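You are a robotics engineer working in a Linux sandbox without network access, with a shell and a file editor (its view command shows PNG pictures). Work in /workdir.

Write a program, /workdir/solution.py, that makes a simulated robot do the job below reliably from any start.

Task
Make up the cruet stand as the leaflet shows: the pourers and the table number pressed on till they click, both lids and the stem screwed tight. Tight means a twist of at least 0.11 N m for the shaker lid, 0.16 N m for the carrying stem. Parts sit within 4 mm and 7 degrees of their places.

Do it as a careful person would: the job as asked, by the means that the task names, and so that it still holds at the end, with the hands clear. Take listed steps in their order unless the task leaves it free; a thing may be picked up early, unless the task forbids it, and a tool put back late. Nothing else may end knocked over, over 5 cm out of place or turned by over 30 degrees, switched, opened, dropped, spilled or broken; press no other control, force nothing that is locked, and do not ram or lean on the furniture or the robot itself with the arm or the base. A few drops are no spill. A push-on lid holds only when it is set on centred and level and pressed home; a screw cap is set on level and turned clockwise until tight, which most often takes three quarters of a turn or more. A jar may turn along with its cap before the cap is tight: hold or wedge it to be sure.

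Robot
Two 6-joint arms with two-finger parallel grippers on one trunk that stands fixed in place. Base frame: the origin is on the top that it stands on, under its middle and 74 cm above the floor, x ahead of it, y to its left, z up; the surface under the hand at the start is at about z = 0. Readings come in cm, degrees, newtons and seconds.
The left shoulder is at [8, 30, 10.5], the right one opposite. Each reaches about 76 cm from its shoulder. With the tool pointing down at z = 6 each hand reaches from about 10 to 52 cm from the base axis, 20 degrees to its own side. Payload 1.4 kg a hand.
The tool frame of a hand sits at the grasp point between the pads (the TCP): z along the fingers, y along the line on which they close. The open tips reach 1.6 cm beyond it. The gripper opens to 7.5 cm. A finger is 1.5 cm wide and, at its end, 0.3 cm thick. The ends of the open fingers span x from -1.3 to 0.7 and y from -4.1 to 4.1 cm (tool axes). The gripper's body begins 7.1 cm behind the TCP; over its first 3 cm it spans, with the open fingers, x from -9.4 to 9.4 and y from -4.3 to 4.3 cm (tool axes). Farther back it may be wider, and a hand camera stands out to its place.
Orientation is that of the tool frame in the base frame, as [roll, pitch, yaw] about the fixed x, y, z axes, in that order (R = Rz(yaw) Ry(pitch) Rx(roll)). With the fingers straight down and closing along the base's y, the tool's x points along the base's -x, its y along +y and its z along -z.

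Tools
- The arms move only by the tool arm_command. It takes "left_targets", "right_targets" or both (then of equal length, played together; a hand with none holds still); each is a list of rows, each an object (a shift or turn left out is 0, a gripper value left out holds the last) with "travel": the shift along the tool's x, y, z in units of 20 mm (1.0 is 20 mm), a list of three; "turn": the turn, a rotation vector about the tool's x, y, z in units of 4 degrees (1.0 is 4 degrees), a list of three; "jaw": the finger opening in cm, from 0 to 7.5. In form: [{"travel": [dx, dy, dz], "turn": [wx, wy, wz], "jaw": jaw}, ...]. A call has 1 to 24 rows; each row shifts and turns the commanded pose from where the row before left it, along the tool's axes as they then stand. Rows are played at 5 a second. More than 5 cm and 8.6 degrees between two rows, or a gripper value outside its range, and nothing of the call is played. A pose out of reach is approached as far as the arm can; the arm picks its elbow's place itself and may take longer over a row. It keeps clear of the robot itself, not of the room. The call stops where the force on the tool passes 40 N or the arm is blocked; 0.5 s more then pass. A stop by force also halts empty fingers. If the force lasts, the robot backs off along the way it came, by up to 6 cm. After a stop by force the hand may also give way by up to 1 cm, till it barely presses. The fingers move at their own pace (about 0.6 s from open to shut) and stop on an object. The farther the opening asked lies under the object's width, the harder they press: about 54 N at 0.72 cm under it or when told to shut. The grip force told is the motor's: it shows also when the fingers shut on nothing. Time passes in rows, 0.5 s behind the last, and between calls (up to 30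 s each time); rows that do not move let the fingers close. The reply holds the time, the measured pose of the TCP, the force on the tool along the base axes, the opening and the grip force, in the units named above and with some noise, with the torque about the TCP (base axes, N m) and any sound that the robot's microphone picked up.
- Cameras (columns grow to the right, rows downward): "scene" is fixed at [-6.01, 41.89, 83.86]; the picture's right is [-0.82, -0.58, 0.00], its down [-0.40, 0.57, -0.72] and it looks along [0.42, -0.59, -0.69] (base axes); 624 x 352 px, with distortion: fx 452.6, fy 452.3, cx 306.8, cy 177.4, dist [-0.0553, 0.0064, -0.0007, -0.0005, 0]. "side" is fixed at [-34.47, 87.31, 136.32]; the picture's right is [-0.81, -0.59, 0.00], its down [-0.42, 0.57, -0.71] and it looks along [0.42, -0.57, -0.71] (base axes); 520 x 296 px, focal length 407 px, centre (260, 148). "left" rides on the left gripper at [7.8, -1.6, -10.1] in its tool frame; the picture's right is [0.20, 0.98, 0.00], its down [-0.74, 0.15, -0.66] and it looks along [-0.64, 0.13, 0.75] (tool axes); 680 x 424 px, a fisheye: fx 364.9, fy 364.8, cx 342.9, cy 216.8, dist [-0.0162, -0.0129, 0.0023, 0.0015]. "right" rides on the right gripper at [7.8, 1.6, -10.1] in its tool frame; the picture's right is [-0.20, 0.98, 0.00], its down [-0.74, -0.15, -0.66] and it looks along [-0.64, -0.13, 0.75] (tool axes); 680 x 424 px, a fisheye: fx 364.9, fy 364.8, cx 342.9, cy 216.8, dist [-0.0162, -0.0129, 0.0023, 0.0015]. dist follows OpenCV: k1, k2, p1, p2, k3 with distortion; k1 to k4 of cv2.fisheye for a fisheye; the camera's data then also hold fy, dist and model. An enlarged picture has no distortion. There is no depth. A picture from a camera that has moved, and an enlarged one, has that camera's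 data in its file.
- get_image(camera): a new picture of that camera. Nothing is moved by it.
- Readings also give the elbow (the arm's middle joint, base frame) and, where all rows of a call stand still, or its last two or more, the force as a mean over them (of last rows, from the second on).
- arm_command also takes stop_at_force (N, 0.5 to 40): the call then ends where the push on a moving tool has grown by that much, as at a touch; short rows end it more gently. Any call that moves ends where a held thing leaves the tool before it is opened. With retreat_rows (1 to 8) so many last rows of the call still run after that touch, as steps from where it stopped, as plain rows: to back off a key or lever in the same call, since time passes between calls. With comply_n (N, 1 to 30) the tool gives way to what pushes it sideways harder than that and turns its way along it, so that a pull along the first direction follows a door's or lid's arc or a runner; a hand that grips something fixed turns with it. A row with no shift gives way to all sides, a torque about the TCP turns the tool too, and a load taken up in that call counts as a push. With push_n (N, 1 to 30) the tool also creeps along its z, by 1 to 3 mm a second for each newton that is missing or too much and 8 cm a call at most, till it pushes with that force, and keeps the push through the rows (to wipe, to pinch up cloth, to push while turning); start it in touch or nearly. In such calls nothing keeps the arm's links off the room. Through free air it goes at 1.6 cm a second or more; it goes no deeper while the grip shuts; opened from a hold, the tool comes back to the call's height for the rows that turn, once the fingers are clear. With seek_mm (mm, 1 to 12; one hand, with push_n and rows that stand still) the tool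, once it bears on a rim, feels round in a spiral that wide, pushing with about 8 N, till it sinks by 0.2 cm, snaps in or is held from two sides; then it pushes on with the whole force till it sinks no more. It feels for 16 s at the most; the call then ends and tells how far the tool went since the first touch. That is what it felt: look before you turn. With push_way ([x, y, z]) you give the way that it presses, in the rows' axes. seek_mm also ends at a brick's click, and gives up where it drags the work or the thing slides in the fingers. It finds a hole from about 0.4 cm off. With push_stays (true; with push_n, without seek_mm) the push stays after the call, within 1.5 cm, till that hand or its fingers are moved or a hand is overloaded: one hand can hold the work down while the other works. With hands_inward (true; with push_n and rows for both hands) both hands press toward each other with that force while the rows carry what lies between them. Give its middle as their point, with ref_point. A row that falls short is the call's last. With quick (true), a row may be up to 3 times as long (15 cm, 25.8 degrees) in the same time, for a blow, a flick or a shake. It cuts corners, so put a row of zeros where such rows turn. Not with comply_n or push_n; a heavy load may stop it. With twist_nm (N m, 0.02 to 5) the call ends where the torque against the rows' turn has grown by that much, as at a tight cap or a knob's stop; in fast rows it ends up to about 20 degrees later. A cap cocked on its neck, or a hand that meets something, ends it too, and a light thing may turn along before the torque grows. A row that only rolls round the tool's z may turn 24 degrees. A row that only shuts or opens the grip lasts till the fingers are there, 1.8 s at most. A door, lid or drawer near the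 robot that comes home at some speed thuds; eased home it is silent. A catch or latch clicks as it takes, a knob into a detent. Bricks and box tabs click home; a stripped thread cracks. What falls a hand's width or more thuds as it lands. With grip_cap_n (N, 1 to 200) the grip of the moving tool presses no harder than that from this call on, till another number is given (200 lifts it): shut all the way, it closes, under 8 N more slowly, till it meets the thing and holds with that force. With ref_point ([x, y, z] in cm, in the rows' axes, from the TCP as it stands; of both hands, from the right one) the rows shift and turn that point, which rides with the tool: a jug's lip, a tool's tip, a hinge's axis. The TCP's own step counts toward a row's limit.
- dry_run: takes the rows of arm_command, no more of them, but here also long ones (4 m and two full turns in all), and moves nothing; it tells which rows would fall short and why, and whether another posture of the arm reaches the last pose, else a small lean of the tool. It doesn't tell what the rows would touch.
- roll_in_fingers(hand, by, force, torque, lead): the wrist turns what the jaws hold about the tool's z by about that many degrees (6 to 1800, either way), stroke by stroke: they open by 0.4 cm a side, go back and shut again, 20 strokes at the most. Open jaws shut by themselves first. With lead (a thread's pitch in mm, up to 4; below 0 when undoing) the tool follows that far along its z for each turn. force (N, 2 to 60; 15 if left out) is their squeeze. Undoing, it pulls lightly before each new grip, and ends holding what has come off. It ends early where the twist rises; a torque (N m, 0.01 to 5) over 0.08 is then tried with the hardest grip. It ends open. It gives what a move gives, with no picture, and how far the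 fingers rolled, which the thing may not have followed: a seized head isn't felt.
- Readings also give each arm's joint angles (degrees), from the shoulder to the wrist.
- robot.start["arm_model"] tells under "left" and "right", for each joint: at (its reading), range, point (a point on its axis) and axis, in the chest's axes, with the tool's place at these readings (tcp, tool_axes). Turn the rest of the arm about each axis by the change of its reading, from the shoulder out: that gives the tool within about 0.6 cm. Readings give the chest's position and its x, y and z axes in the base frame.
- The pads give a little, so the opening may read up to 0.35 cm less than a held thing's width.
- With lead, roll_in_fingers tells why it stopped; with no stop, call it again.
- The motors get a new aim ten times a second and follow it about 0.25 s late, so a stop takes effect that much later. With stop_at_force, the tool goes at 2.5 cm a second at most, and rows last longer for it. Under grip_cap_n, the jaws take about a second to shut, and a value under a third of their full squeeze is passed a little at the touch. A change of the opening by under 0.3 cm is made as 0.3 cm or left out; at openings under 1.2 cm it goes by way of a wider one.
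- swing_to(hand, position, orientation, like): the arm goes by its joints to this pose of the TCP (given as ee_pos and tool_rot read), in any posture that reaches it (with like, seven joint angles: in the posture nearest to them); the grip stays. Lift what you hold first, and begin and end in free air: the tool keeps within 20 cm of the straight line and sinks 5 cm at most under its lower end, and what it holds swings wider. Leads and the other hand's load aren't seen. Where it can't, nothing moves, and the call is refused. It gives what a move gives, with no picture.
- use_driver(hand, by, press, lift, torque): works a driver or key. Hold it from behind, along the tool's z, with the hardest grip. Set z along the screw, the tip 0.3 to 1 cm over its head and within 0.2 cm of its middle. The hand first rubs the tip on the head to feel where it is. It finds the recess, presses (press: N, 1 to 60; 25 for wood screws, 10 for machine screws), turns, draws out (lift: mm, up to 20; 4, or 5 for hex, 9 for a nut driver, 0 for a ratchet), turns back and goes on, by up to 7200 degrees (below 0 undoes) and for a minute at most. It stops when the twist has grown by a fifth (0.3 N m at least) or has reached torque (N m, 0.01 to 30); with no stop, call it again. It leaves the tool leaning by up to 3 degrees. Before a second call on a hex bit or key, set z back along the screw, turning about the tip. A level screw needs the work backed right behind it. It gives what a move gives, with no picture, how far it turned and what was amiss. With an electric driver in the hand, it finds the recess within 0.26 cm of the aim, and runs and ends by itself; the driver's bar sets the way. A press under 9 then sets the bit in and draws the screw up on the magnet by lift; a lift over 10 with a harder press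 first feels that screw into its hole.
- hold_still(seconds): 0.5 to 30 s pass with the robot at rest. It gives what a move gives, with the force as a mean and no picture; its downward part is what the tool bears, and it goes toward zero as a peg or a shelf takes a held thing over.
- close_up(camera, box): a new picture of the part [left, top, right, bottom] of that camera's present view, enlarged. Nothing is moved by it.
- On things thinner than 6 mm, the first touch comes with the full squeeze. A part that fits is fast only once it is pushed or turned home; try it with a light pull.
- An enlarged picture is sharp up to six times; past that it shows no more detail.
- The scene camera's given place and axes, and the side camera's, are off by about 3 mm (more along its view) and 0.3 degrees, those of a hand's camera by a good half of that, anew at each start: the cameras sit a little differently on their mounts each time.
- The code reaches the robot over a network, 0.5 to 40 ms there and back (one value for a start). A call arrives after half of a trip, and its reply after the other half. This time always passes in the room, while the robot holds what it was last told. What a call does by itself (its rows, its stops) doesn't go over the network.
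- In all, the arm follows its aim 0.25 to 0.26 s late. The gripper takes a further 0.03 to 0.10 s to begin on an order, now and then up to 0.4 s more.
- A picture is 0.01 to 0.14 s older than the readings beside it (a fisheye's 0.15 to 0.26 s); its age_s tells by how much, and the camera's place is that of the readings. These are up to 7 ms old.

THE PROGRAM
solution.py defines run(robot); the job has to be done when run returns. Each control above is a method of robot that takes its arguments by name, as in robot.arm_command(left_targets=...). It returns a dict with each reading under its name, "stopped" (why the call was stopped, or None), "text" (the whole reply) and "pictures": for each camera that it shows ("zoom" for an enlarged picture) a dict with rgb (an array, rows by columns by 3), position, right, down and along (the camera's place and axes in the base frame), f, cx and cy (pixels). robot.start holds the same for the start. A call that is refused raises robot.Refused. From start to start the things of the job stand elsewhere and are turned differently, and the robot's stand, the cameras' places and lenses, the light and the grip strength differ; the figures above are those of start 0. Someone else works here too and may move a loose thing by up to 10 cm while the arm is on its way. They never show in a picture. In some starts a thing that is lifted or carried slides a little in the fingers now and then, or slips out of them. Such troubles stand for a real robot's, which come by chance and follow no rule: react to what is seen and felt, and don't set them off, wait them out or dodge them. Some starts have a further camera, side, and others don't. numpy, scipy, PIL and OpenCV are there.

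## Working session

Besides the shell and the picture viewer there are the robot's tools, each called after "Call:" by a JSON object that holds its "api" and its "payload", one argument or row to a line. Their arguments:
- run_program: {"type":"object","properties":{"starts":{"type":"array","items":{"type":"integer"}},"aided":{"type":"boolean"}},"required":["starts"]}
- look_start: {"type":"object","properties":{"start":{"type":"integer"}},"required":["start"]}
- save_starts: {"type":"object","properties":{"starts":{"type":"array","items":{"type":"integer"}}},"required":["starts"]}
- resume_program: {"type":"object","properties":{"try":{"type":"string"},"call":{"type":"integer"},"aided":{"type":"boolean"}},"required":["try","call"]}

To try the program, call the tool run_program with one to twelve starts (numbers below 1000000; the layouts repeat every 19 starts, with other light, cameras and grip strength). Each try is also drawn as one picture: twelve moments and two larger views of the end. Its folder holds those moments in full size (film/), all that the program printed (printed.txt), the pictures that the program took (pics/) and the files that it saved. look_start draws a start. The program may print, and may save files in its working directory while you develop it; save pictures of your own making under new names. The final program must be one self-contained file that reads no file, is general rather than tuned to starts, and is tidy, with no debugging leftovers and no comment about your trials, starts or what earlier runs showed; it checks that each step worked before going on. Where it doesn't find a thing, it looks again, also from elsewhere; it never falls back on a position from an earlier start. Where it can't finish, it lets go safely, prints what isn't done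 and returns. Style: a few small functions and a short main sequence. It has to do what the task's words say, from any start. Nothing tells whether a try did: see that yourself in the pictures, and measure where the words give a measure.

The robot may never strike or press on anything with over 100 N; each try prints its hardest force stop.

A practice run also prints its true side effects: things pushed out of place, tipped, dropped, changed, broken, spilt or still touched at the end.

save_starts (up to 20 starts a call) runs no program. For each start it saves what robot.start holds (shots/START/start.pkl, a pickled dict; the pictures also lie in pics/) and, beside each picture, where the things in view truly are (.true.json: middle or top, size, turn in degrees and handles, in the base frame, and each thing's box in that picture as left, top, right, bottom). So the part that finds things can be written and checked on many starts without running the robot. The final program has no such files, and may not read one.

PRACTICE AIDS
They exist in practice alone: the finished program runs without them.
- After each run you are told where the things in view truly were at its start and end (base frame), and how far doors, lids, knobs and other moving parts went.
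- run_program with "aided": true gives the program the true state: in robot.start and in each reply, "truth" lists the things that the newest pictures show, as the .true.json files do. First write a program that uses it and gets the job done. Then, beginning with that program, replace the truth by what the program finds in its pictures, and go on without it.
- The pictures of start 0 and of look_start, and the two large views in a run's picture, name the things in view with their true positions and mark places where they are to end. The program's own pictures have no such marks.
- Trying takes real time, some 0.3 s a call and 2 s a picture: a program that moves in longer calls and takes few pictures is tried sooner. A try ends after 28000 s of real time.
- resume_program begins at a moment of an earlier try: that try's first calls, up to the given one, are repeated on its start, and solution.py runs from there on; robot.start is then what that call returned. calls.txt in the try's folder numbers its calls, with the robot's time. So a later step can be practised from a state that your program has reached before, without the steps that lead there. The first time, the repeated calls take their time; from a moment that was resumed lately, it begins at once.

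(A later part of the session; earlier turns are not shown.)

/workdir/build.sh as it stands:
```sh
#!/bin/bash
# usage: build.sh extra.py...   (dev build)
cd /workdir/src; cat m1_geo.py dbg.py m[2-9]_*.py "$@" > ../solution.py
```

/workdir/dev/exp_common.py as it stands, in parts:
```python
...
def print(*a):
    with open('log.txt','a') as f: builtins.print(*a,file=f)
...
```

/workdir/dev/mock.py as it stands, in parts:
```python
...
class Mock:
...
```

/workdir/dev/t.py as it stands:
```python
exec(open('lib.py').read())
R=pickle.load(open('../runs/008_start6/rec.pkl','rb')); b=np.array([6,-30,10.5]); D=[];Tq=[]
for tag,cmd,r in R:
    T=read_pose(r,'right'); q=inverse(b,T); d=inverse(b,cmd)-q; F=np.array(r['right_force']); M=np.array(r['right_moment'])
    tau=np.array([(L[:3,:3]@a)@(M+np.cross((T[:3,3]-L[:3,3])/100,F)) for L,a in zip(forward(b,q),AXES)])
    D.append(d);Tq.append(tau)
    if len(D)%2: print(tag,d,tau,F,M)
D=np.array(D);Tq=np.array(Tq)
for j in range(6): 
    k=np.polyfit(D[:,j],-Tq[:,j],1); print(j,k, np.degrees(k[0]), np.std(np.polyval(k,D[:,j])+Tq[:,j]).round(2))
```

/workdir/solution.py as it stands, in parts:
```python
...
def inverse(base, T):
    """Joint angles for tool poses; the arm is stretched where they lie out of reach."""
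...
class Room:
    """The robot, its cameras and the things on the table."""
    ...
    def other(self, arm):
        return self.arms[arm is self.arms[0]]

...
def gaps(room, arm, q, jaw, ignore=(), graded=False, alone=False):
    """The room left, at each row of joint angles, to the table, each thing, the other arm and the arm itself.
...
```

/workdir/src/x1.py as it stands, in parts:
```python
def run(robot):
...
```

```bash
cd /workdir; cat src/m5_plan.py src/m7_hands.py src/dbg.py src/x_truth.py src/x1.py
```

```text
# ---------------------------------------------------------------- planning

def gaps(room, arm, q, jaw, ignore=(), graded=False, alone=False):
    """The room left, at each row of joint angles, to the table, each thing, the other arm and the arm itself.
    Graded, it is counted in units of the error to be expected, which grows away from the fingertips."""
    balls = arm.balls(q, jaw)
    points, radii = balls[..., :3].reshape(-1, 3), balls[..., 3].ravel()
    tip = forward(arm.base, q[0])[-1] @ shift(z=1.6)
    scale = np.minimum(.2 + .06 * length(balls[0, :, :3] - tip[:3, 3]), 1.4) if graded else 1
    found = [np.where(radii < 4.4, points[:, 2], 99)]
    found += [thing.distance(points) for thing in room.things if thing is not arm.held and thing not in ignore]
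    if not alone:
        other = room.other(arm)
        theirs, apart = other.balls(other.q, other.jaw)[::2], np.full(len(points), 99.0)
        near = cdist(points, theirs[::5, :3]).min(1) < 20
        apart[near] = (cdist(points[near], theirs[:, :3]) - theirs[:, 3]).min(1) - 1
        found.append(apart)
    found = ((np.array(found) - radii).reshape(len(found), len(q), -1) / scale).min(2).T
    lens, links = balls[:, 2 * len(FINGER_BALLS), None], balls[:, -sum(map(len, LINK_BALLS.values())):-len(LINK_BALLS[3])]
    return np.c_[found, (length(links[..., :3] - lens[..., :3]) - links[..., 3] - lens[..., 3]).min(1)]


def effort(room, arm, poses, jaw, ignore=(), alone=True):
    """The cost of each run of tool poses (the last axis of runs but two): infinite if it collides or is out of reach."""
    q = inverse(arm.base, poses)
    spare = joint_room(q).min(-1)
    cost, able = np.full(spare.shape, np.inf), (spare > 4) & (np.abs(np.diff(q, axis=-2)).max((-1, -2), initial=0) < 60)
    if able.any():
        free = gaps(room, arm, q[able].reshape(-1, 6), jaw, ignore, True, alone).reshape(able.sum(), q.shape[-2], -1).min(1)
        cost[able] = np.where(free.min(1) > .4, 3 * np.exp(-free.clip(0)).sum(1) + 2 * np.exp(-spare[able] / 8), np.inf)
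    return cost


def route(room, arm, goal, jaw):
    """Corners of a free joint path to a pose, found in a random road map. What is held upright stays so."""
    rng = np.random.default_rng(0)
    ends = np.array([arm.q, inverse(arm.base, goal)])
    upright = arm.held and (tilt(forward(arm.base, ends)[-1] @ arm.held.local) < 15).all()
    at_ends, tips = gaps(room, arm, ends, jaw), forward(arm.base, ends)[-1][:, :3, 3]

    def allowed(q):
        T = forward(arm.base, q)[-1]
        gone = cdist(T[:, :3, 3], tips) + cdist(q, ends) / 8
        need = np.minimum(at_ends - .25 + .12 * gone[..., None], 2.5).min(1)
        fine = (gaps(room, arm, q, jaw) > need).all(1) & (joint_room(q) > min(3, joint_room(ends).min() - .1))
        return fine & (tilt(T @ arm.held.local) < 17) if upright else fine

    def passable(a, b):
        return allowed(np.linspace(a, b, int(length(b - a) / 2.5) + 3)).all()

    if passable(*ends):
        return ends[1:]
    nodes = ends
    for scatter in .6, 1, 1.5, 2.2:
        blend = ends[0] + np.clip(rng.uniform(-.4, 1.4, (150, 1)), 0, 1) * (ends[1] - ends[0])
        T = forward(arm.base, blend)[-1]
        T[:, :3, :3] = spin(Z, rng.normal(0, 15 * scatter, 150))[:, :3, :3] @ T[:, :3, :3]
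        T[:, :3, 3] += scatter * rng.normal([-2, 0, 7], [4, 4, 4], (150, 3))
        fresh = np.r_[inverse(arm.base, T), blend + scatter * rng.normal([0, -8, 0, -5, 0, 0], 10, (150, 6))]
        nodes = np.r_[nodes, rng.permutation(fresh[allowed(fresh)])[:60]]
        cost, tried = cdist(nodes * [1, 1, 1, .7, .5, .4], nodes * [1, 1, 1, .7, .5, .4]) + 4, set()
        for _ in range(250):
            before, path = dijkstra(cost, indices=1, return_predecessors=True)[1], [0]
            if before[0] < 0:
                break
            while path[-1] != 1:
                path.append(before[path[-1]])
            blocked = next(((a, b) for a, b in zip(path, path[1:]) if (a, b) not in tried
                            and not (passable(nodes[a], nodes[b]) and not tried.add((a, b)))), None)
            if not blocked:
                return nodes[path[1:]]
            cost[blocked] = cost[blocked[::-1]] = np.inf
    raise Trouble(f'no free way for the {arm.name} arm')


def travel(room, arm, goal):
    arm.follow(route(room, arm, goal, arm.jaw), pace=2 if arm.held else 3.5)


LEANS = np.r_[np.arange(-40, 81, 5), 90, 100, 110]


def grasps(part, leans=LEANS, T=np.eye(4)):
    """Tool poses in a part's frame, by lean and yaw. If it lies at pose T, one yaw closes the fingers level."""
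    height, depth, _, yaws = part.shape.grip
    yaws = yaws + heading(T[2]) * (len(yaws) > 2)
    return shift(z=height) @ leaning(yaws, np.reshape(leans, (-1, 1))) @ shift(-.15, 0, -depth)


def opening(part):
    return part.shape.grip.width + 1.7


def way_in(tool):
    """The direction in which a hand comes to a grasp."""
    return unit(tool[..., :3, 2] - .5 * Z)


def coming(tool, steps=(0, 1.5, 3, 5)):
    """The tool's poses on its way to a grasp."""
    return frame(np.eye(3), -way_in(tool)[..., None, :] * np.reshape(steps, (-1, 1))) @ tool[..., None, :, :]


def rising(tool, steps=(0, 2, 4.5)):
    return shift(z=np.array(steps)) @ tool[..., None, :, :]


def viewpoint(room, arm, target, worker=None, poses=()):
    """A pose from which an arm's camera sees a point, across the line of sight and out of the way of the worker."""
    yaw, lean, far = np.array(list(itertools.product(range(-150, 151, 15), (5, 20, 35), (26, 34, 42)))).T
    tools = leaning(yaw, lean)
    sight = (tools @ arm.mount)[:, :3, :3] @ unit(np.array([0, -.22, 1]))
    eyes = target - far[:, None] * sight
    tools[:, :3, 3] = eyes - (tools @ arm.mount)[:, :3, 3]
    cost = effort(room, arm, tools[:, None], 7.5, alone=bool(worker)) + far / 40
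    able = np.flatnonzero(cost < np.inf)
    if not len(able):
        raise Trouble(f'no viewpoint for the {arm.name} camera')
    q = inverse(arm.base, tools[able])
    lines = target - sight[able, None] * np.linspace(3.5, 22, 14)[:, None]
    clear = np.min([thing.distance(lines.reshape(-1, 3)) for thing in room.things], 0).reshape(len(able), -1).min(1)
    cost[able] += 3 * np.exp(-clear) + 4 * np.exp(-gaps(room, arm, q, 7.5, alone=True).min(1) / 2.5)
    if worker:
        mine = arm.balls(q, 7.5)[:, ::3]
        theirs = worker.balls(np.r_[inverse(worker.base, np.array(poses)), [worker.q]], 5)[:, ::3].reshape(-1, 4)
        apart = (cdist(mine[..., :3].reshape(-1, 3), theirs[:, :3]) - theirs[:, 3]).min(1).reshape(len(able), -1)
        hand = worker.balls(inverse(worker.base, poses[0]), 4)
        clear = (cdist(lines.reshape(-1, 3), hand[:, :3]) - hand[:, 3]).min(1).reshape(len(able), -1).min(1)
        along = sight[able] @ unit(target - (poses[0] @ worker.mount)[:3, 3])
        cost[able] += 20 * np.exp(-(apart - mine[..., 3]).min(1) / 3) + 2 * np.exp(-clear) + 3 * along ** 2
    return tools[cost.argmin()]


# ---------------------------------------------------------------- picking and placing

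Seat = namedtuple('Seat', 'on local depth')


def seat_pose(seat, height=0.0):
    return seat.on.T @ seat.local @ shift(z=height)


def nearest(part, T, local, like):
    """Of the tool poses that hold a part at pose T, however it is turned about its axis, the one most like another."""
    yaws = part.shape.grip.yaws
    tools = T @ spin(Z, np.arange(360) if len(yaws) > 2 else yaws) @ local
    return tools[np.sum(tools[:, :3, :3] * like[:3, :3], (1, 2)).argmax()]


def picking(room, arm, part, T):
    """Tool poses, by lean and yaw, to take a part that is at pose T, and their cost."""
    tools = T @ grasps(part, T=T)
    return tools, effort(room, arm, coming(tools), opening(part)) + effort(room, arm, rising(tools), opening(part), [part])


def placing(room, arm, part, T, sweep=0):
    """Tool poses, by lean and yaw, to set a part down at pose T and turn it on, and their cost."""
    tools = T @ grasps(part, T=T)
    cost = effort(room, arm, rising(tools), opening(part), [part]) + effort(room, arm, coming(tools), opening(part), [part])
    if sweep:
        turned = T @ spin(Z, np.linspace(0, -sweep, 4)) @ inv(T) @ tools[..., None, :, :]
        cost += effort(room, arm, turned, opening(part), [part])
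    return tools, cost


Plan = namedtuple('Plan', 'cost arm lean pick place')


def plan_move(room, part, T, sweep=0):
    """The best hand and grasp to take a part from where it is to pose T."""
    plans = []
    for arm in room.arms:
        (picks, first), (places, second) = picking(room, arm, part, part.T), placing(room, arm, part, T, sweep)
        for k, lean in enumerate(LEANS):
            cost = first[k].min() + second[k].min() + abs(lean - 20) / 60
            plans.append(Plan(cost, arm, lean, picks[k, first[k].argmin()], places[k, second[k].argmin()]))
    return min(plans, key=lambda plan: plan.cost)


def watch(room, arm, at, half=8):
    """Look at a point with the working hand, the other hand and the fixed cameras. Gives the best share found of each body."""
    looks = [room.look(arm.camera), room.look(room.other(arm).camera, at, half), room.look(room.fixed[0], at, half)]
    return {body: max(look.get(body, 0) for look in looks) for look in looks for body in look}


def close_on(room, arm, part, lean, like):
    """Bring the open hand round a part, looking on the way."""
    def aim():
        return nearest(part, part.T, grasps(part, lean)[0, 0], like)

    arm.grip(opening(part))
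    travel(room, arm, coming(aim(), [6])[0])
    room.look(arm.camera)
    for _ in range(3):
        arm.settle(coming(aim(), [3])[0], way_in(aim()))
        room.look(arm.camera)
        DBG.log('  hover', part.name, DBG.err(part), 'miss', change(arm.T, coming(aim(), [3])[0]), 'sd', np.sqrt(np.diag(part.doubt(arm))))  # dbg
        if length(change(arm.T, coming(aim(), [3])[0])[3:]) < .25:
            break
    arm.line(aim())


def take(room, arm, part):
    """Shut the fingers on a part and lift it."""
    grip = part.shape.grip
    arm.grip(0)
    DBG.log('  gripped', part.name, arm.jaw, arm.reply[arm.name + '_grasp_force'], DBG.err(part))  # dbg
    if abs(arm.jaw - grip.width + .15) > .45:
        raise Trouble(f'the fingers missed the {part.name}')
    part.attach(arm)
    arm.held = part
    part.loosen((2, 2, 0), .15)
    part.constrain(arm, lambda T: np.r_[apply(T, grip.height * Z)[1], T[1, 2]], (.04, .015))
    arm.drift(3)
    arm.line(shift(z=3.5) @ arm.T)


def align(room, arm, part, seat, like):
    """Hold a part just over its seat."""
    def aim(height):
        return nearest(part, seat_pose(seat, seat.depth + height), inv(part.local), like)

    travel(room, arm, aim(2.5))
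    part.loosen((1.5, 1.5, 0), .1)
    watch(room, arm, seat_pose(seat, seat.depth + 2)[:3, 3])
    for _ in range(4):
        arm.settle(aim(.7), -Z)
        watch(room, arm, seat_pose(seat, seat.depth + 1)[:3, 3])
        off = inv(seat_pose(seat, seat.depth)) @ part.T
        DBG.log('  align', part.name, DBG.err(part), '|', DBG.err(seat.on), 'off', off[:3, 3], 'tilt %.1f' % tilt(off), 'sd', np.sqrt(np.diag(part.doubt(seat.on))))  # dbg
        if length(off[:2, 3]) < .08 and tilt(off) < 1.5:
            break


def let_go(room, arm, part, seat):
    """Open the fingers and draw the hand back from a part that is on its seat."""
    arm.grip(opening(part))
    arm.held = None
    part.attach(seat.on)
    part.loosen((2, 2, 0), .25)
    arm.line(coming(arm.T, [5])[0], pace=1)


import builtins, pickle, time
np.set_printoptions(precision=2, suppress=True, linewidth=200)
class DBG:
    truth = []; n = 0; keep = True; dump = False; last = {}; t = 0; calls = 0; pics = []
    NAMES = {'stand': 'cruet stand base', 'oil': 'small oil cruet', 'vinegar': 'small vinegar cruet', 'salt': 'glazed salt shaker', 'pepper': 'glazed pepper shaker',
             'holder': 'toothpick holder', 'pourer': 'cruet pourer', 'lid': 'shaker lid', 'stem': 'carrying stem', 'number': 'table number', 'tray': 'cruet tray'}
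    @staticmethod
    def log(*a):
        with open('log.txt', 'a') as f: builtins.print(f'[{DBG.calls}|{DBG.t:.0f}]', *a, file=f)
    @staticmethod
    def true(body):
        key = next((k for k in DBG.NAMES if body.name.split(' ')[-1] == k), None)
        c = [t for t in DBG.truth if key and t['name'] == DBG.NAMES[key] and 'size' in t]
        if not c: return None
        return min(c, key=lambda t: length(apply(body.T, [0, 0, t['size'][2] / 2]) - t['centre']))
    @staticmethod
    def err(body):
        t = DBG.true(body)
        return '' if t is None else '%s tilt %.0f/%s' % (np.round(apply(body.T, [0, 0, t['size'][2] / 2]) - t['centre'], 2), tilt(body.T), t['tilt'])
    @staticmethod
    def looked(room, camera, p, bodies, found, seen, u):
        DBG.n += 1
        DBG.log('look', DBG.n, camera.name, '|u|=%.1f' % length(u), ' '.join('%s:%.2f/%d' % (b.name.replace(' ', '_') or 'f', f, s) for b, f, s in zip(bodies, found, seen) if s > 3))
        if DBG.keep:
            b, placed, others, balls = room.stage(camera, p)
            R = p.render(placed + others, balls)
            if DBG.dump: pickle.dump(({**p.__dict__, 'rgb': p.rgb.astype(np.uint8), 'tints': None}, [(x.name, T) for x, (_, T) in zip(b, placed)], [T for _, T in others], balls), open('d%03d.pkl' % DBG.n, 'wb'))
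            im = (255 * (p.rgb[:, :, ::-1] / 255) ** .7).astype(np.uint8).copy()
            for m, T in placed:
                for x in p.outline(m, T, R)[1]: cv2.circle(im, tuple(np.rint(x * 16).astype(int).tolist()), 11, (255, 255, 0), -1, cv2.LINE_AA, 4)
            cv2.imwrite('v%03d_%s.jpg' % (DBG.n, camera.name), im, [1, 88])
    @staticmethod
    def wrap(robot):
        class W:
            def __getattr__(s, k):
                f = getattr(robot, k)
                if not callable(f) or k == 'Refused': return f
                def g(**kw):
                    r = f(**kw); DBG.calls += 1
                    if r.get('truth'): DBG.truth = r['truth']
                    DBG.t = r.get('time', DBG.t)
                    if k not in ('get_image', 'close_up'):
                        extra = {a: v for a, v in r.items() if not a.startswith(('left_', 'right_', 'chest')) and a not in ('text', 'truth', 'pictures', 'time') and v is not None and 'joints allow' not in a and not a.startswith(('stops so', 'stopped in'))}
                        opts = {a: v for a, v in kw.items() if not a.endswith('targets') and a != 'push_way'}
                        if extra or set(opts) - {'grip_cap_n'}:
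                            h = 'left' if 'left_targets' in kw else 'right'
                            DBG.log('  call', h[0], opts, 'pos', r.get(h + '_ee_pos'), 'F', r.get(h + '_force'), 'M', r.get(h + '_moment'), extra)
                    return r
                return g
        DBG.truth = robot.start.get('truth', [])
        return W()


def truth_setup(room):
    tr = [t for t in DBG.truth if 'size' in t]
    P = {}
    def add(name, shape, t, turn=(0, 0, 0), at=(.3, .3, .02)):
        T = pose((t['yaw'] + 90) * Z, np.array(t['centre']) - t['size'][2] / 2 * Z)
        b = Body(room.table, T, spread(turn, at), shape, name); room.things.append(b); P[name] = b; return b
    def named(n): return sorted([t for t in tr if t['name'] == n and t['tilt'] < 5], key=lambda t: -t['centre'][1])
    add('stand', STAND, named('cruet stand base')[0], (0, 0, 1))
    for t, n, s in zip(named('cruet tray'), ('cruet tray', 'shaker tray'), (CRUET_TRAY, SHAKER_TRAY)): add(n, s, t, (0, 0, 1))
    for n, s in dict(oil=cruet('yellow'), vinegar=cruet('red'), salt=shaker('white'), pepper=shaker('black'), holder=HOLDER, stem=STEM).items(): add(n, s, named(DBG.NAMES[n])[0])
    for n, s in dict(pourer=POURER, lid=LID).items():
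        for k, t in zip(('first ', 'second '), named(DBG.NAMES[n])): add(k + n, s, t, (1, 1, 10) if n == 'pourer' else 0)
    T = P['stand'].T @ pose(LEAFLET_LEAN * Y, (17, 0, 0))
    room.things.append(Body(room.table, T, spread(1, (1, 2, .3)), LEAFLET, 'leaflet'))
    return P
def seats_of(P):
    S = {n: Seat(P['stand'], shift(*RINGS[c][:2], .9), 1.6) for n, c in dict(oil='yellow', vinegar='red', salt='white', pepper='black', holder='green').items()}
    S['stem'] = Seat(P['stand'], shift(*STUD, 1.7), .9)
    S['first pourer'], S['second pourer'] = [Seat(P[n], shift(z=9.15), 1.45) for n in ('oil', 'vinegar')]
    S['first lid'], S['second lid'] = [Seat(P[n], shift(z=5), 1) for n in ('salt', 'pepper')]
    S['number'] = Seat(P['stem'], shift(z=13.1), 1.2)
    return S
def bring(room, part, seat, sweep=0):
    plan = plan_move(room, part, seat_pose(seat), sweep); arm = plan.arm; helper = room.other(arm)
    DBG.log('PLAN', part.name, plan.cost, arm.name, plan.lean, heading(plan.pick[:3, 2]), heading(plan.place[:3, 2]))
    travel(room, helper, viewpoint(room, helper, seat_pose(seat, seat.depth + 1)[:3, 3], arm, [plan.place, plan.pick]))
    room.look(helper.camera)
    close_on(room, arm, part, plan.lean, plan.pick); take(room, arm, part); room.look(arm.camera)
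    align(room, arm, part, seat, plan.place)
    return arm
def push(arm, force, **kw):
    return dict(push_n=force, push_way=list(-arm.T[2, :3]), **kw)
def show(tag, *parts, arm=None):
    DBG.log('  ##', tag, *([arm.reply[arm.name+'_force'], arm.reply[arm.name+'_moment'], 'z %.2f' % arm.given[2,3], 'lag %.1f' % change(arm.given, arm.aim)[:3].dot(arm.given[2,:3])] if arm else []), *['%s %d %d |' % (t['centre'], t['yaw'], t['tilt']) for p in parts if (t := DBG.true(p))])

def stroke(arm, axis, degrees, turn=4, **kw):
    return arm.line(axis @ spin(Z, -degrees) @ inv(axis) @ arm.T, pivot=axis, turn=turn, **kw)
def lower(arm, part, seat, to): return arm.line(shift(z=to - (inv(seat_pose(seat)) @ part.T)[2, 3]) @ arm.T, pace=.3, press=0)
def run(robot):
    DBG.dump = True
    room = Room(DBG.wrap(robot)); P = truth_setup(room); S = seats_of(P)
    for c in room.fixed + [a.camera for a in room.arms]: room.look(c, picture=room.lenses[c.name])
    def screwing(n, count, force):
        part, seat = P[n], S[n]
        arm = bring(room, part, seat, 60); show('over', part, seat.on)
        lower(arm, part, seat, 0); show('down', part, seat.on, arm=arm)
        arm.line(arm.T, pivot=part.T, press=force); show('pushed', part, seat.on, arm=arm)
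        start = inv(seat_pose(seat)) @ arm.T; yaw0 = DBG.true(seat.on)['yaw']; done = False
        for k in range(count):
            for j in range(4):
                axis = frame(np.eye(3), part.T[:3, 3])
                r = stroke(arm, axis, 15, press=force); show('turned', part, seat.on, arm=arm)
                done = r[arm.name + '_moment'][2] > .5 or abs(DBG.true(seat.on)['yaw'] - yaw0) > (8 if n == 'stem' else 50)
                if done: break
            arm.line(arm.T, press=0); arm.grip(part.shape.grip.width + 1); show('open', part, seat.on, arm=arm)
            if done: break
            stroke(arm, axis, -60); arm.line(seat_pose(seat) @ start); arm.grip(0); arm.line(arm.T, pivot=part.T, press=force)
        let_go(room, arm, part, seat); watch(room, arm, part.T[:3, 3] + 3 * Z); show('done', part, seat.on); DBG.log(DBG.err(part))
    screwing('stem', 16, 5)
    for n in ('oil', 'first pourer', 'salt'):
        part, seat = P[n], S[n]
        arm = bring(room, part, seat); show('over', part, seat.on)
        lower(arm, part, seat, -.2); show('down', part, seat.on, arm=arm)
        if 'pourer' in n:
            for f in range(4, 37, 4):
                r = arm.line(arm.T, pivot=part.T, press=f); show('pushed %d' % f, part, seat.on, arm=arm)
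                if 'click' in r['text']: break
        arm.line(arm.T, press=0)
        let_go(room, arm, part, seat); watch(room, arm, part.T[:3, 3] + 3 * Z); show('done', part, seat.on); DBG.log(DBG.err(part))
    screwing('first lid', 10, 5)
```

```bash
cd /workdir; cat dev/lib.py dev/mock.py tmp/t.py; cat mont.py; ls runs/012_start6 | head -20; ls tmp | head -50
```

```text
import pickle,time,json,glob,sys
for m in('m1_geo','m2_shapes','m3_see'): exec(open(f'/workdir/src/{m}.py').read())
np.set_printoptions(precision=2, suppress=True, linewidth=170)
def read_pose(r,h): return frame(Rotation.from_euler('xyz',r[h+'_tool_rot'],degrees=True).as_matrix(),r[h+'_ee_pos'])
NOB=np.zeros((0,4))
def draw(p,placed,others=[],balls=NOB,scale=2,gamma=.7):
    R=p.render(placed+others,balls)
    im=cv2.resize((255*(p.rgb[:,:,::-1]/255)**gamma).astype(np.uint8),None,fx=scale,fy=scale,interpolation=cv2.INTER_CUBIC)
    for m,T in placed:
        for u in (p.outline(m,T,R)[1]+.5)*scale-.5: cv2.circle(im,tuple(np.rint(u*16).astype(int).tolist()),14,(255,255,0),-1,cv2.LINE_AA,4)
    return im
def start(s): return pickle.load(open(f'/workdir/shots/{s}/start.pkl','rb'))
def things(s):
    out={}
    for f in sorted(glob.glob(f'/workdir/shots/{s}/pics/*.true.json')):
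        for t in json.load(open(f))['things']:
            if 'size' in t: out[(t['name'],tuple(t['centre']))]=t
    return list(out.values())
KIND={'cruet stand base':STAND,'small oil cruet':cruet('yellow'),'small vinegar cruet':cruet('red'),'glazed salt shaker':shaker('white'),'glazed pepper shaker':shaker('black'),'toothpick holder':HOLDER,'cruet pourer':POURER,'shaker lid':LID,'carrying stem':STEM,'table number':NUMBER}
def upright_pose(t): return pose((t['yaw']+90)*Z,np.array(t['centre'])-t['size'][2]/2*Z)
# ideal robot for planner tests: exec after solution code
class Mock:
    class Refused(Exception): pass
    def __init__(s,n):
        s.start=pickle.load(open(f'/workdir/shots/{n}/start.pkl','rb')); s.T={h:read_pose(s.start,h) for h in('left','right')}; s.jaw=dict(left=7.5,right=7.5); s.width=0; s.rows=0
        import glob,json; out={}
        for f in sorted(glob.glob(f'/workdir/shots/{n}/pics/*.true.json')):
            for t in json.load(open(f))['things']: out[(t['name'],tuple(t['centre']))]=t
        s.start['truth']=list(out.values())
    def arm_command(s,**kw):
        r={'stopped':None,'text':''}
        for h in s.T:
            for row in kw.get(h+'_targets',[]):
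                tr,tu=np.array(row.get('travel',[0,0,0]))*2,np.array(row.get('turn',[0,0,0]))*4; assert length(tr)<5 and length(tu)<8.6,(tr,tu); s.rows+=1
                s.T[h]=s.T[h]@pose(tu,tr); s.jaw[h]=row.get('jaw',s.jaw[h]) if row.get('jaw',1) else s.jaw[h]-1.8
            r.update({h+'_ee_pos':s.T[h][:3,3],h+'_tool_rot':Rotation.from_matrix(s.T[h][:3,:3]).as_euler('xyz',degrees=True),h+'_grip_width':s.jaw[h],h+'_grasp_force':0,h+'_force':[0,0,0],h+'_moment':[0,0,0]})
        return r
exec(open('../solution.py').read()); exec(open('../dev/mock.py').read())
Room.snap=lambda *a,**k:None
t=time.time(); m=Mock(6); run(m); print(time.time()-t,m.rows)
import sys, cv2, numpy as np
out=sys.argv[1]; cols=int(sys.argv[2]); sc=float(sys.argv[3]); fs=sys.argv[4:]
ims=[cv2.imread(f) for f in fs]
ims=[cv2.resize(i,None,fx=sc,fy=sc,interpolation=cv2.INTER_CUBIC if sc>1 else cv2.INTER_AREA) for i in ims]
h=max(i.shape[0] for i in ims); w=max(i.shape[1] for i in ims)
rows=(len(ims)+cols-1)//cols
M=np.zeros((rows*h,cols*w,3),np.uint8)
for k,(i,f) in enumerate(zip(ims,fs)):
    r,c=divmod(k,cols); M[r*h:r*h+i.shape[0],c*w:c*w+i.shape[1]]=i
    cv2.putText(M,f.split('/')[-1][:-4],(c*w+3,r*h+14),0,0.45,(0,255,255),1)
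cv2.imwrite(out,M)
calls.txt
d001.pkl
d002.pkl
d003.pkl
d004.pkl
d005.pkl
d006.pkl
d007.pkl
d008.pkl
d009.pkl
d010.pkl
d011.pkl
d012.pkl
d013.pkl
d014.pkl
d015.pkl
d016.pkl
d017.pkl
d018.pkl
d019.pkl
log.txt
t.py
v001_scene.jpg
v002_side.jpg
v003_left.jpg
v004_right.jpg
```

View /workdir/start0/pics/000_scene.png

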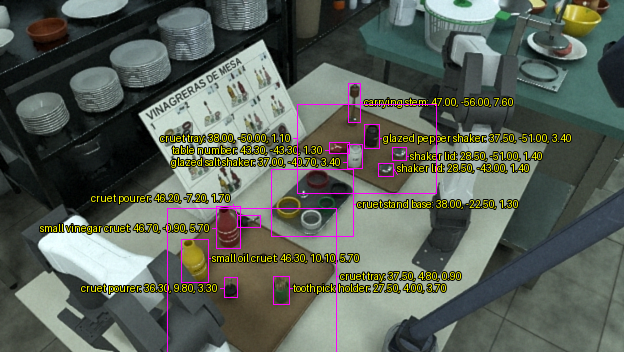

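```bash
cd /workdir; grep -v '^\[[0-9|]*\] look' runs/012_start6/log.txt | grep -v call | cut -c1-170 | sed -n '1,14p;60,110p'; tail -5 runs/012_start6/printed.txt; tail -3 runs/012_start6/calls.txt | cut -c1-200
```

```text
[0|0] PLAN stem 0.7578453179448374 right 35 -30.000000000000036 30.177280408477742
[7|16]   hover stem [-0.08 -0.22 -0.  ] tilt 0/0 miss [-0.23 -0.31  0.3  -0.09 -0.02 -0.05] sd [0.19 0.2  0.33 0.09 0.08 0.06]
[9|19]   gripped stem 2.69 56.7 [-0.08 -0.12 -0.  ] tilt 0/1
[20|32]   align stem [-0.1   0.03  0.05] tilt 0/0 | [-0.09  0.06  0.  ] tilt 0/0 off [-0.05 -0.13  0.69] tilt 0.3 sd [0.13 0.12 0.33 0.03 0.04 0.03]
[24|35]   align stem [0.01 0.02 0.03] tilt 1/1 | [-0.09  0.06  0.  ] tilt 0/0 off [0.05 0.12 0.58] tilt 0.6 sd [0.11 0.11 0.32 0.03 0.03 0.03]
[28|38]   align stem [-0.01  0.03  0.05] tilt 0/0 | [-0.08  0.05  0.  ] tilt 0/0 off [-0.04 -0.03  0.8 ] tilt 0.1 sd [0.1  0.1  0.32 0.03 0.03 0.03]
[28|38]   ## over [40.9, -22.5, 10.5] -30 0 | [38.0, -22.5, 1.3] -90 0 |
[29|40]   ## down [1.1, -0.2, 0.4] [0.1, 0.07, 0.03] z 14.23 lag 0.0 [41.0, -22.5, 9.0] -30 0 | [38.0, -22.5, 1.3] -90 0 |
[30|42]   ## pushed [0.6, 0.1, 2.4] [0.06, 0.04, 0.01] z 14.14 lag -0.2 [41.0, -22.5, 9.0] -30 0 | [38.0, -22.5, 1.3] -90 0 |
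[31|44]   ## turned [2.1, 0.1, 4.8] [0.09, 0.17, 0.05] z 14.17 lag -0.1 [41.0, -22.5, 9.0] -46 0 | [38.0, -22.5, 1.3] -90 0 |
[32|45]   ## turned [-1.6, -1.1, 3.1] [0.1, 0.05, 0.08] z 14.12 lag -0.3 [41.0, -22.5, 9.0] -60 0 | [38.0, -22.5, 1.3] -90 0 |
[33|46]   ## turned [-0.9, 0.1, 2.0] [0.0, 0.0, 0.0] z 14.07 lag -0.1 [41.0, -22.5, 9.0] -75 0 | [38.0, -22.5, 1.3] -90 0 |
[34|48]   ## turned [0.2, -0.1, 2.2] [-0.2, 0.14, 0.04] z 13.98 lag -0.7 [41.0, -22.5, 8.9] -89 0 | [38.0, -22.5, 1.3] -90 0 |
[36|51]   ## open [1.1, -0.1, 0.0] [0.01, 0.01, -0.01] z 14.29 lag -0.1 [41.0, -22.5, 8.9] -89 0 | [38.0, -22.5, 1.3] -90 0 |
[131|210]   ## turned [2.6, 0.0, 6.3] [-0.03, 0.27, 0.0] z 13.70 lag -0.1 [41.1, -22.6, 8.8] 89 0 | [38.1, -22.5, 1.3] -90 0 |
[132|212]   ## turned [0.2, 0.6, 3.7] [-0.18, 0.07, 0.04] z 13.66 lag -0.1 [41.1, -22.6, 8.8] 75 0 | [38.1, -22.5, 1.3] -90 0 |
[133|213]   ## turned [0.1, -0.6, 3.1] [-0.04, 0.02, 0.06] z 13.60 lag 0.3 [41.1, -22.6, 8.8] 60 0 | [38.1, -22.5, 1.3] -90 0 |
[134|215]   ## turned [-0.2, -1.3, 2.0] [-0.06, 0.08, 0.01] z 13.50 lag 0.4 [41.1, -22.6, 8.8] 45 0 | [38.1, -22.5, 1.3] -90 0 |
[136|217]   ## open [0.2, -0.6, 0.0] [-0.01, 0.01, 0.03] z 13.61 lag 0.1 [41.1, -22.6, 8.8] 45 0 | [38.1, -22.5, 1.3] -90 0 |
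[141|226]   ## turned [2.2, 0.1, 5.8] [-0.04, 0.26, 0.02] z 13.95 lag -0.5 [41.1, -22.6, 8.8] 30 0 | [38.1, -22.5, 1.3] -91 0 |
[142|228]   ## turned [1.3, 0.8, 7.8] [-0.06, 0.03, -0.06] z 13.91 lag 0.3 [41.1, -22.6, 8.8] 14 0 | [38.1, -22.5, 1.3] -91 0 |
[143|230]   ## turned [-0.9, -0.7, 4.5] [-0.12, 0.09, 0.02] z 13.84 lag 0.0 [41.1, -22.6, 8.8] 0 0 | [38.1, -22.5, 1.3] -91 0 |
[144|231]   ## turned [-0.6, -1.0, 4.7] [-0.04, 0.14, 0.04] z 13.76 lag -0.3 [41.1, -22.6, 8.8] -14 0 | [38.1, -22.5, 1.3] -91 0 |
[146|234]   ## open [0.6, 0.3, 0.0] [0.0, 0.02, -0.01] z 13.76 lag 0.4 [41.1, -22.6, 8.8] -15 0 | [38.1, -22.5, 1.3] -91 0 |
[151|243]   ## turned [1.0, -0.5, 4.7] [0.04, 0.01, 0.05] z 13.89 lag 0.0 [41.1, -22.6, 8.8] -30 0 | [38.1, -22.5, 1.3] -91 0 |
[152|245]   ## turned [-1.7, -1.2, 2.6] [-0.04, -0.14, 0.02] z 13.82 lag -0.3 [41.1, -22.6, 8.8] -45 0 | [38.1, -22.5, 1.3] -91 0 |
[153|246]   ## turned [1.1, 0.1, 4.0] [-0.25, 0.14, 0.01] z 13.80 lag -0.4 [41.1, -22.6, 8.8] -59 0 | [38.1, -22.5, 1.3] -91 0 |
[154|248]   ## turned [0.5, -0.3, 3.5] [-0.21, 0.16, 0.0] z 13.70 lag -0.1 [41.1, -22.6, 8.8] -73 0 | [38.1, -22.5, 1.3] -91 0 |
[156|251]   ## open [0.4, 0.2, 0.5] [0.02, 0.02, 0.0] z 13.66 lag -0.0 [41.1, -22.6, 8.8] -73 0 | [38.1, -22.5, 1.3] -91 0 |
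[161|260]   ## turned [1.5, -1.1, 5.8] [0.06, 0.2, 0.06] z 14.20 lag 0.0 [41.1, -22.6, 8.7] -90 0 | [38.1, -22.5, 1.3] -91 0 |
[162|261]   ## turned [1.9, -1.1, 6.3] [0.1, 0.16, 0.04] z 14.17 lag 0.1 [41.1, -22.6, 8.7] -104 0 | [38.1, -22.5, 1.3] -91 0 |
[163|263]   ## turned [1.6, -0.5, 4.4] [0.18, 0.07, 0.07] z 14.10 lag 0.5 [41.1, -22.6, 8.7] -120 0 | [38.1, -22.5, 1.3] -91 0 |
[164|264]   ## turned [-0.6, 0.1, 3.9] [-0.09, -0.05, 0.0] z 14.00 lag 0.0 [41.1, -22.6, 8.7] -134 0 | [38.1, -22.5, 1.3] -91 0 |
[166|267]   ## open [0.9, 0.6, 0.5] [-0.03, 0.05, 0.03] z 14.03 lag 0.3 [41.1, -22.6, 8.7] -134 0 | [38.1, -22.5, 1.3] -91 0 |
[171|276]   ## turned [2.1, 0.5, 6.4] [-0.15, 0.15, 0.05] z 14.04 lag -0.8 [41.1, -22.6, 8.7] -149 0 | [38.1, -22.5, 1.3] -91 0 |
[172|278]   ## turned [-1.2, -0.4, 3.6] [-0.09, -0.09, 0.01] z 13.98 lag -0.9 [41.1, -22.6, 8.7] -163 0 | [38.1, -22.5, 1.3] -91 0 |
[173|279]   ## turned [-1.6, 0.0, 4.1] [-0.15, -0.06, -0.01] z 13.93 lag -0.5 [41.1, -22.6, 8.7] -177 0 | [38.1, -22.5, 1.3] -91 0 |
[174|281]   ## turned [-0.9, -0.3, 4.6] [-0.04, 0.2, 0.04] z 13.85 lag -0.4 [41.1, -22.6, 8.7] 169 0 | [38.1, -22.5, 1.3] -91 0 |
[176|284]   ## open [1.1, 0.5, 0.8] [0.03, 0.0, -0.01] z 13.90 lag -0.2 [41.1, -22.6, 8.7] 169 0 | [38.1, -22.5, 1.3] -91 0 |
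[181|293]   ## turned [1.2, 0.6, 5.0] [-0.12, 0.11, 0.03] z 13.83 lag -0.4 [41.1, -22.6, 8.7] 153 0 | [38.1, -22.5, 1.3] -91 0 |
[182|294]   ## turned [-1.6, 0.0, 2.1] [-0.2, -0.04, 0.04] z 13.79 lag -0.1 [41.1, -22.6, 8.7] 139 0 | [38.1, -22.5, 1.3] -91 0 |
[183|296]   ## turned [-0.2, -1.1, 1.7] [-0.03, -0.12, 0.06] z 13.74 lag 0.0 [41.1, -22.6, 8.7] 124 0 | [38.1, -22.5, 1.3] -91 0 |
[184|298]   ## turned [0.0, -0.8, 2.6] [-0.15, 0.08, -0.02] z 13.64 lag 0.3 [41.1, -22.6, 8.7] 109 0 | [38.1, -22.5, 1.3] -91 0 |
[186|300]   ## open [-1.1, -1.2, -0.2] [0.02, 0.01, 0.02] z 13.79 lag 0.3 [41.1, -22.6, 8.7] 108 0 | [38.1, -22.5, 1.3] -91 0 |
[195|311]   ## done [41.1, -22.6, 8.7] 108 0 | [38.1, -22.5, 1.3] -91 0 |
[195|311] [-0.01  0.14  0.16] tilt 0/0
[195|311] PLAN oil 2.3014349035791017 left 50 -75.00000000000003 -60.20007477474493
[202|323]   hover oil [ 0.02  0.02 -0.01] tilt 0/0 miss [-0.61 -0.26  0.27 -0.22  0.23 -0.33] sd [0.12 0.12 0.17 0.03 0.06 0.03]
[204|326]   hover oil [ 0.01  0.02 -0.01] tilt 0/0 miss [ 0.34 -0.17  0.04 -0.02 -0.01 -0.11] sd [0.12 0.12 0.17 0.03 0.05 0.03]
[206|330]   gripped oil 4.59 56.8 [ 0.01  0.02 -0.01] tilt 0/0
[217|346]   align oil [-0.12  0.01  0.12] tilt 0/0 | [-0.17  0.01 -0.01] tilt 0/0 off [-0.12  0.15  0.53] tilt 0.3 sd [0.18 0.2  0.23 0.03 0.03 0.03]
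[221|351]   align oil [-0.11  0.05  0.03] tilt 0/0 | [-0.16  0.01 -0.01] tilt 0/0 off [-0.01  0.08  0.53] tilt 0.1 sd [0.15 0.17 0.23 0.03 0.03 0.02]
[221|351]   ## over [41.1, -16.3, 8.3] -76 0 | [38.1, -22.5, 1.3] -91 0 |
[222|354]   ## down [0.6, -0.7, -1.8] [0.04, 0.02, 0.03] z 5.99 lag 0.0 [41.2, -16.5, 6.2] -76 0 | [38.1, -22.5, 1.3] -91 0 |
[228|358]   ## done [41.3, -16.5, 6.2] -76 0 | [38.1, -22.5, 1.3] -91 0 |
[228|358] [-0.18  0.02  0.06] tilt 1/0
[228|358] PLAN first pourer 1.752957214007581 right 35 -1.8531592749476014 -7.518305934982387
    arm.follow(route(room, arm, goal, arm.jaw), pace=2 if arm.held else 3.5)
               ~~~~~^^^^^^^^^^^^^^^^^^^^^^^^^^
  File "solution.py", line 845, in route
    raise Trouble(f'no free way for the {arm.name} arm')
<run_path>.Trouble: no free way for the right arm
229 362.9 s arm_command
230 362.9 s get_image
231 364.4 s arm_command
```

```bash
cd /workdir; for d in runs/005_start* runs/004_start* runs/012_start6; do echo $d; ls -l --time-style=full-iso $d | awk '{print $7,$9}' | sort | sed -n '2p;$p'; tail -1 $d/calls.txt; done; ls runs/012_start6 | grep -v '^[dv]0'; ls runs/012_start6/pics | wc -l; ls runs/012_start6/film
```

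```text
runs/005_start11
00:00:00.000000000 calls.txt
23:58:57.137685956 film
12 0.2 s close_up
runs/005_start12
00:00:00.000000000 calls.txt
23:58:57.673685979 film
12 0.2 s close_up
runs/005_start6
00:00:00.000000000 calls.txt
23:58:55.269685877 film
12 0.5 s close_up
runs/004_start6
00:00:00.000000000 calls.txt
23:57:29.257682249 film
79 66.5 s get_image
runs/004_start8
00:00:00.000000000 calls.txt
23:57:30.161682287 film
79 65.3 s get_image
runs/012_start6
00:00:00.000000000 calls.txt
00:56:35.297831815 film
231 364.4 s arm_command
calls.txt
film
film.png
log.txt
pics
printed.txt
solution.py
82
00_0s.png
01_26s.png
02_43s.png
03_66s.png
04_88s.png
05_106s.png
06_133s.png
07_157s.png
08_198s.png
09_248s.png
10_291s.png
11_364s.png
```

```bash
cd /workdir; ./build.sh x_truth.py x1.py; cat > tmp/t.py <<'E'
exec(open('../solution.py').read()); exec(open('../dev/mock.py').read())
Room.snap=lambda *a,**k:None
import sys
_r=route
def route(room,arm,goal,jaw):
    t=time.time()
    try: p=_r(room,arm,goal,jaw); print('route',arm.name,len(p),'%.1fs'%(time.time()-t)); return p
    except Trouble:
        ends=np.array([arm.q,inverse(arm.base,goal)]); print(ends,'\n',[t.name for t in room.things],'\n',gaps(room,arm,ends,jaw),room.other(arm).T,room.other(arm).q); raise
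t=time.time(); m=Mock(6); run(m); print(time.time()-t,m.rows)
E
cd tmp; rm -f log.txt; time python t.py 2>&1 | tail -40; grep PLAN log.txt
```

```text
route left 1 0.0s
route right 2 0.1s
route right 1 0.0s
route right 1 0.0s
route left 2 0.1s
route left 2 0.3s
route left 1 0.0s
[[ -7.12 -29.03  32.86  62.91  26.92 -46.47]
 [ 61.49  42.48 -34.13  67.02 -31.78  63.63]] 
 ['stand', 'cruet tray', 'shaker tray', 'oil', 'vinegar', 'salt', 'pepper', 'holder', 'stem', 'first pourer', 'second pourer', 'first lid', 'second lid', 'leaflet'] 
 [[13.34 94.   94.   94.   94.   94.   94.   94.   94.    9.54 94.   94.   94.   94.   94.   94.    6.56]
 [ 7.36 94.    5.96 94.   94.   11.9  94.   94.    5.22 94.    2.75  8.62 94.   94.   94.   -4.34 14.59]] [[-0.21  0.97  0.15 34.68]
 [ 0.79  0.26 -0.55  0.57]
 [-0.57 -0.   -0.82 23.8 ]
 [ 0.    0.    0.    1.  ]] [-41.12  16.25 -27.11  70.69 -18.65  28.81]
Traceback (most recent call last):
  File "/workdir/tmp/t.py", line 10, in <module>
    t=time.time(); m=Mock(6); run(m); print(time.time()-t,m.rows)
                              ~~~^^^
  File "<string>", line 1077, in run
  File "<string>", line 1043, in bring
  File "<string>", line 964, in close_on
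  File "<string>", line 849, in travel
  File "/workdir/tmp/t.py", line 7, in route
    try: p=_r(room,arm,goal,jaw); print('route',arm.name,len(p),'%.1fs'%(time.time()-t)); return p
           ~~^^^^^^^^^^^^^^^^^^^
  File "<string>", line 845, in route
Trouble: no free way for the right arm
[0|0] PLAN stem 0.7578453179448421 right 35 -30.000000000000036 30.17728040844709
[174|0] PLAN oil 1.8097847435010095 left 45 -75.00000000000003 -59.82238530907112
[188|0] PLAN first pourer 1.7983004755736052 right 35 -6.126716549942775 9.011708188048216
real	0m17.007s
user	0m20.083s
sys	0m0.242s
```

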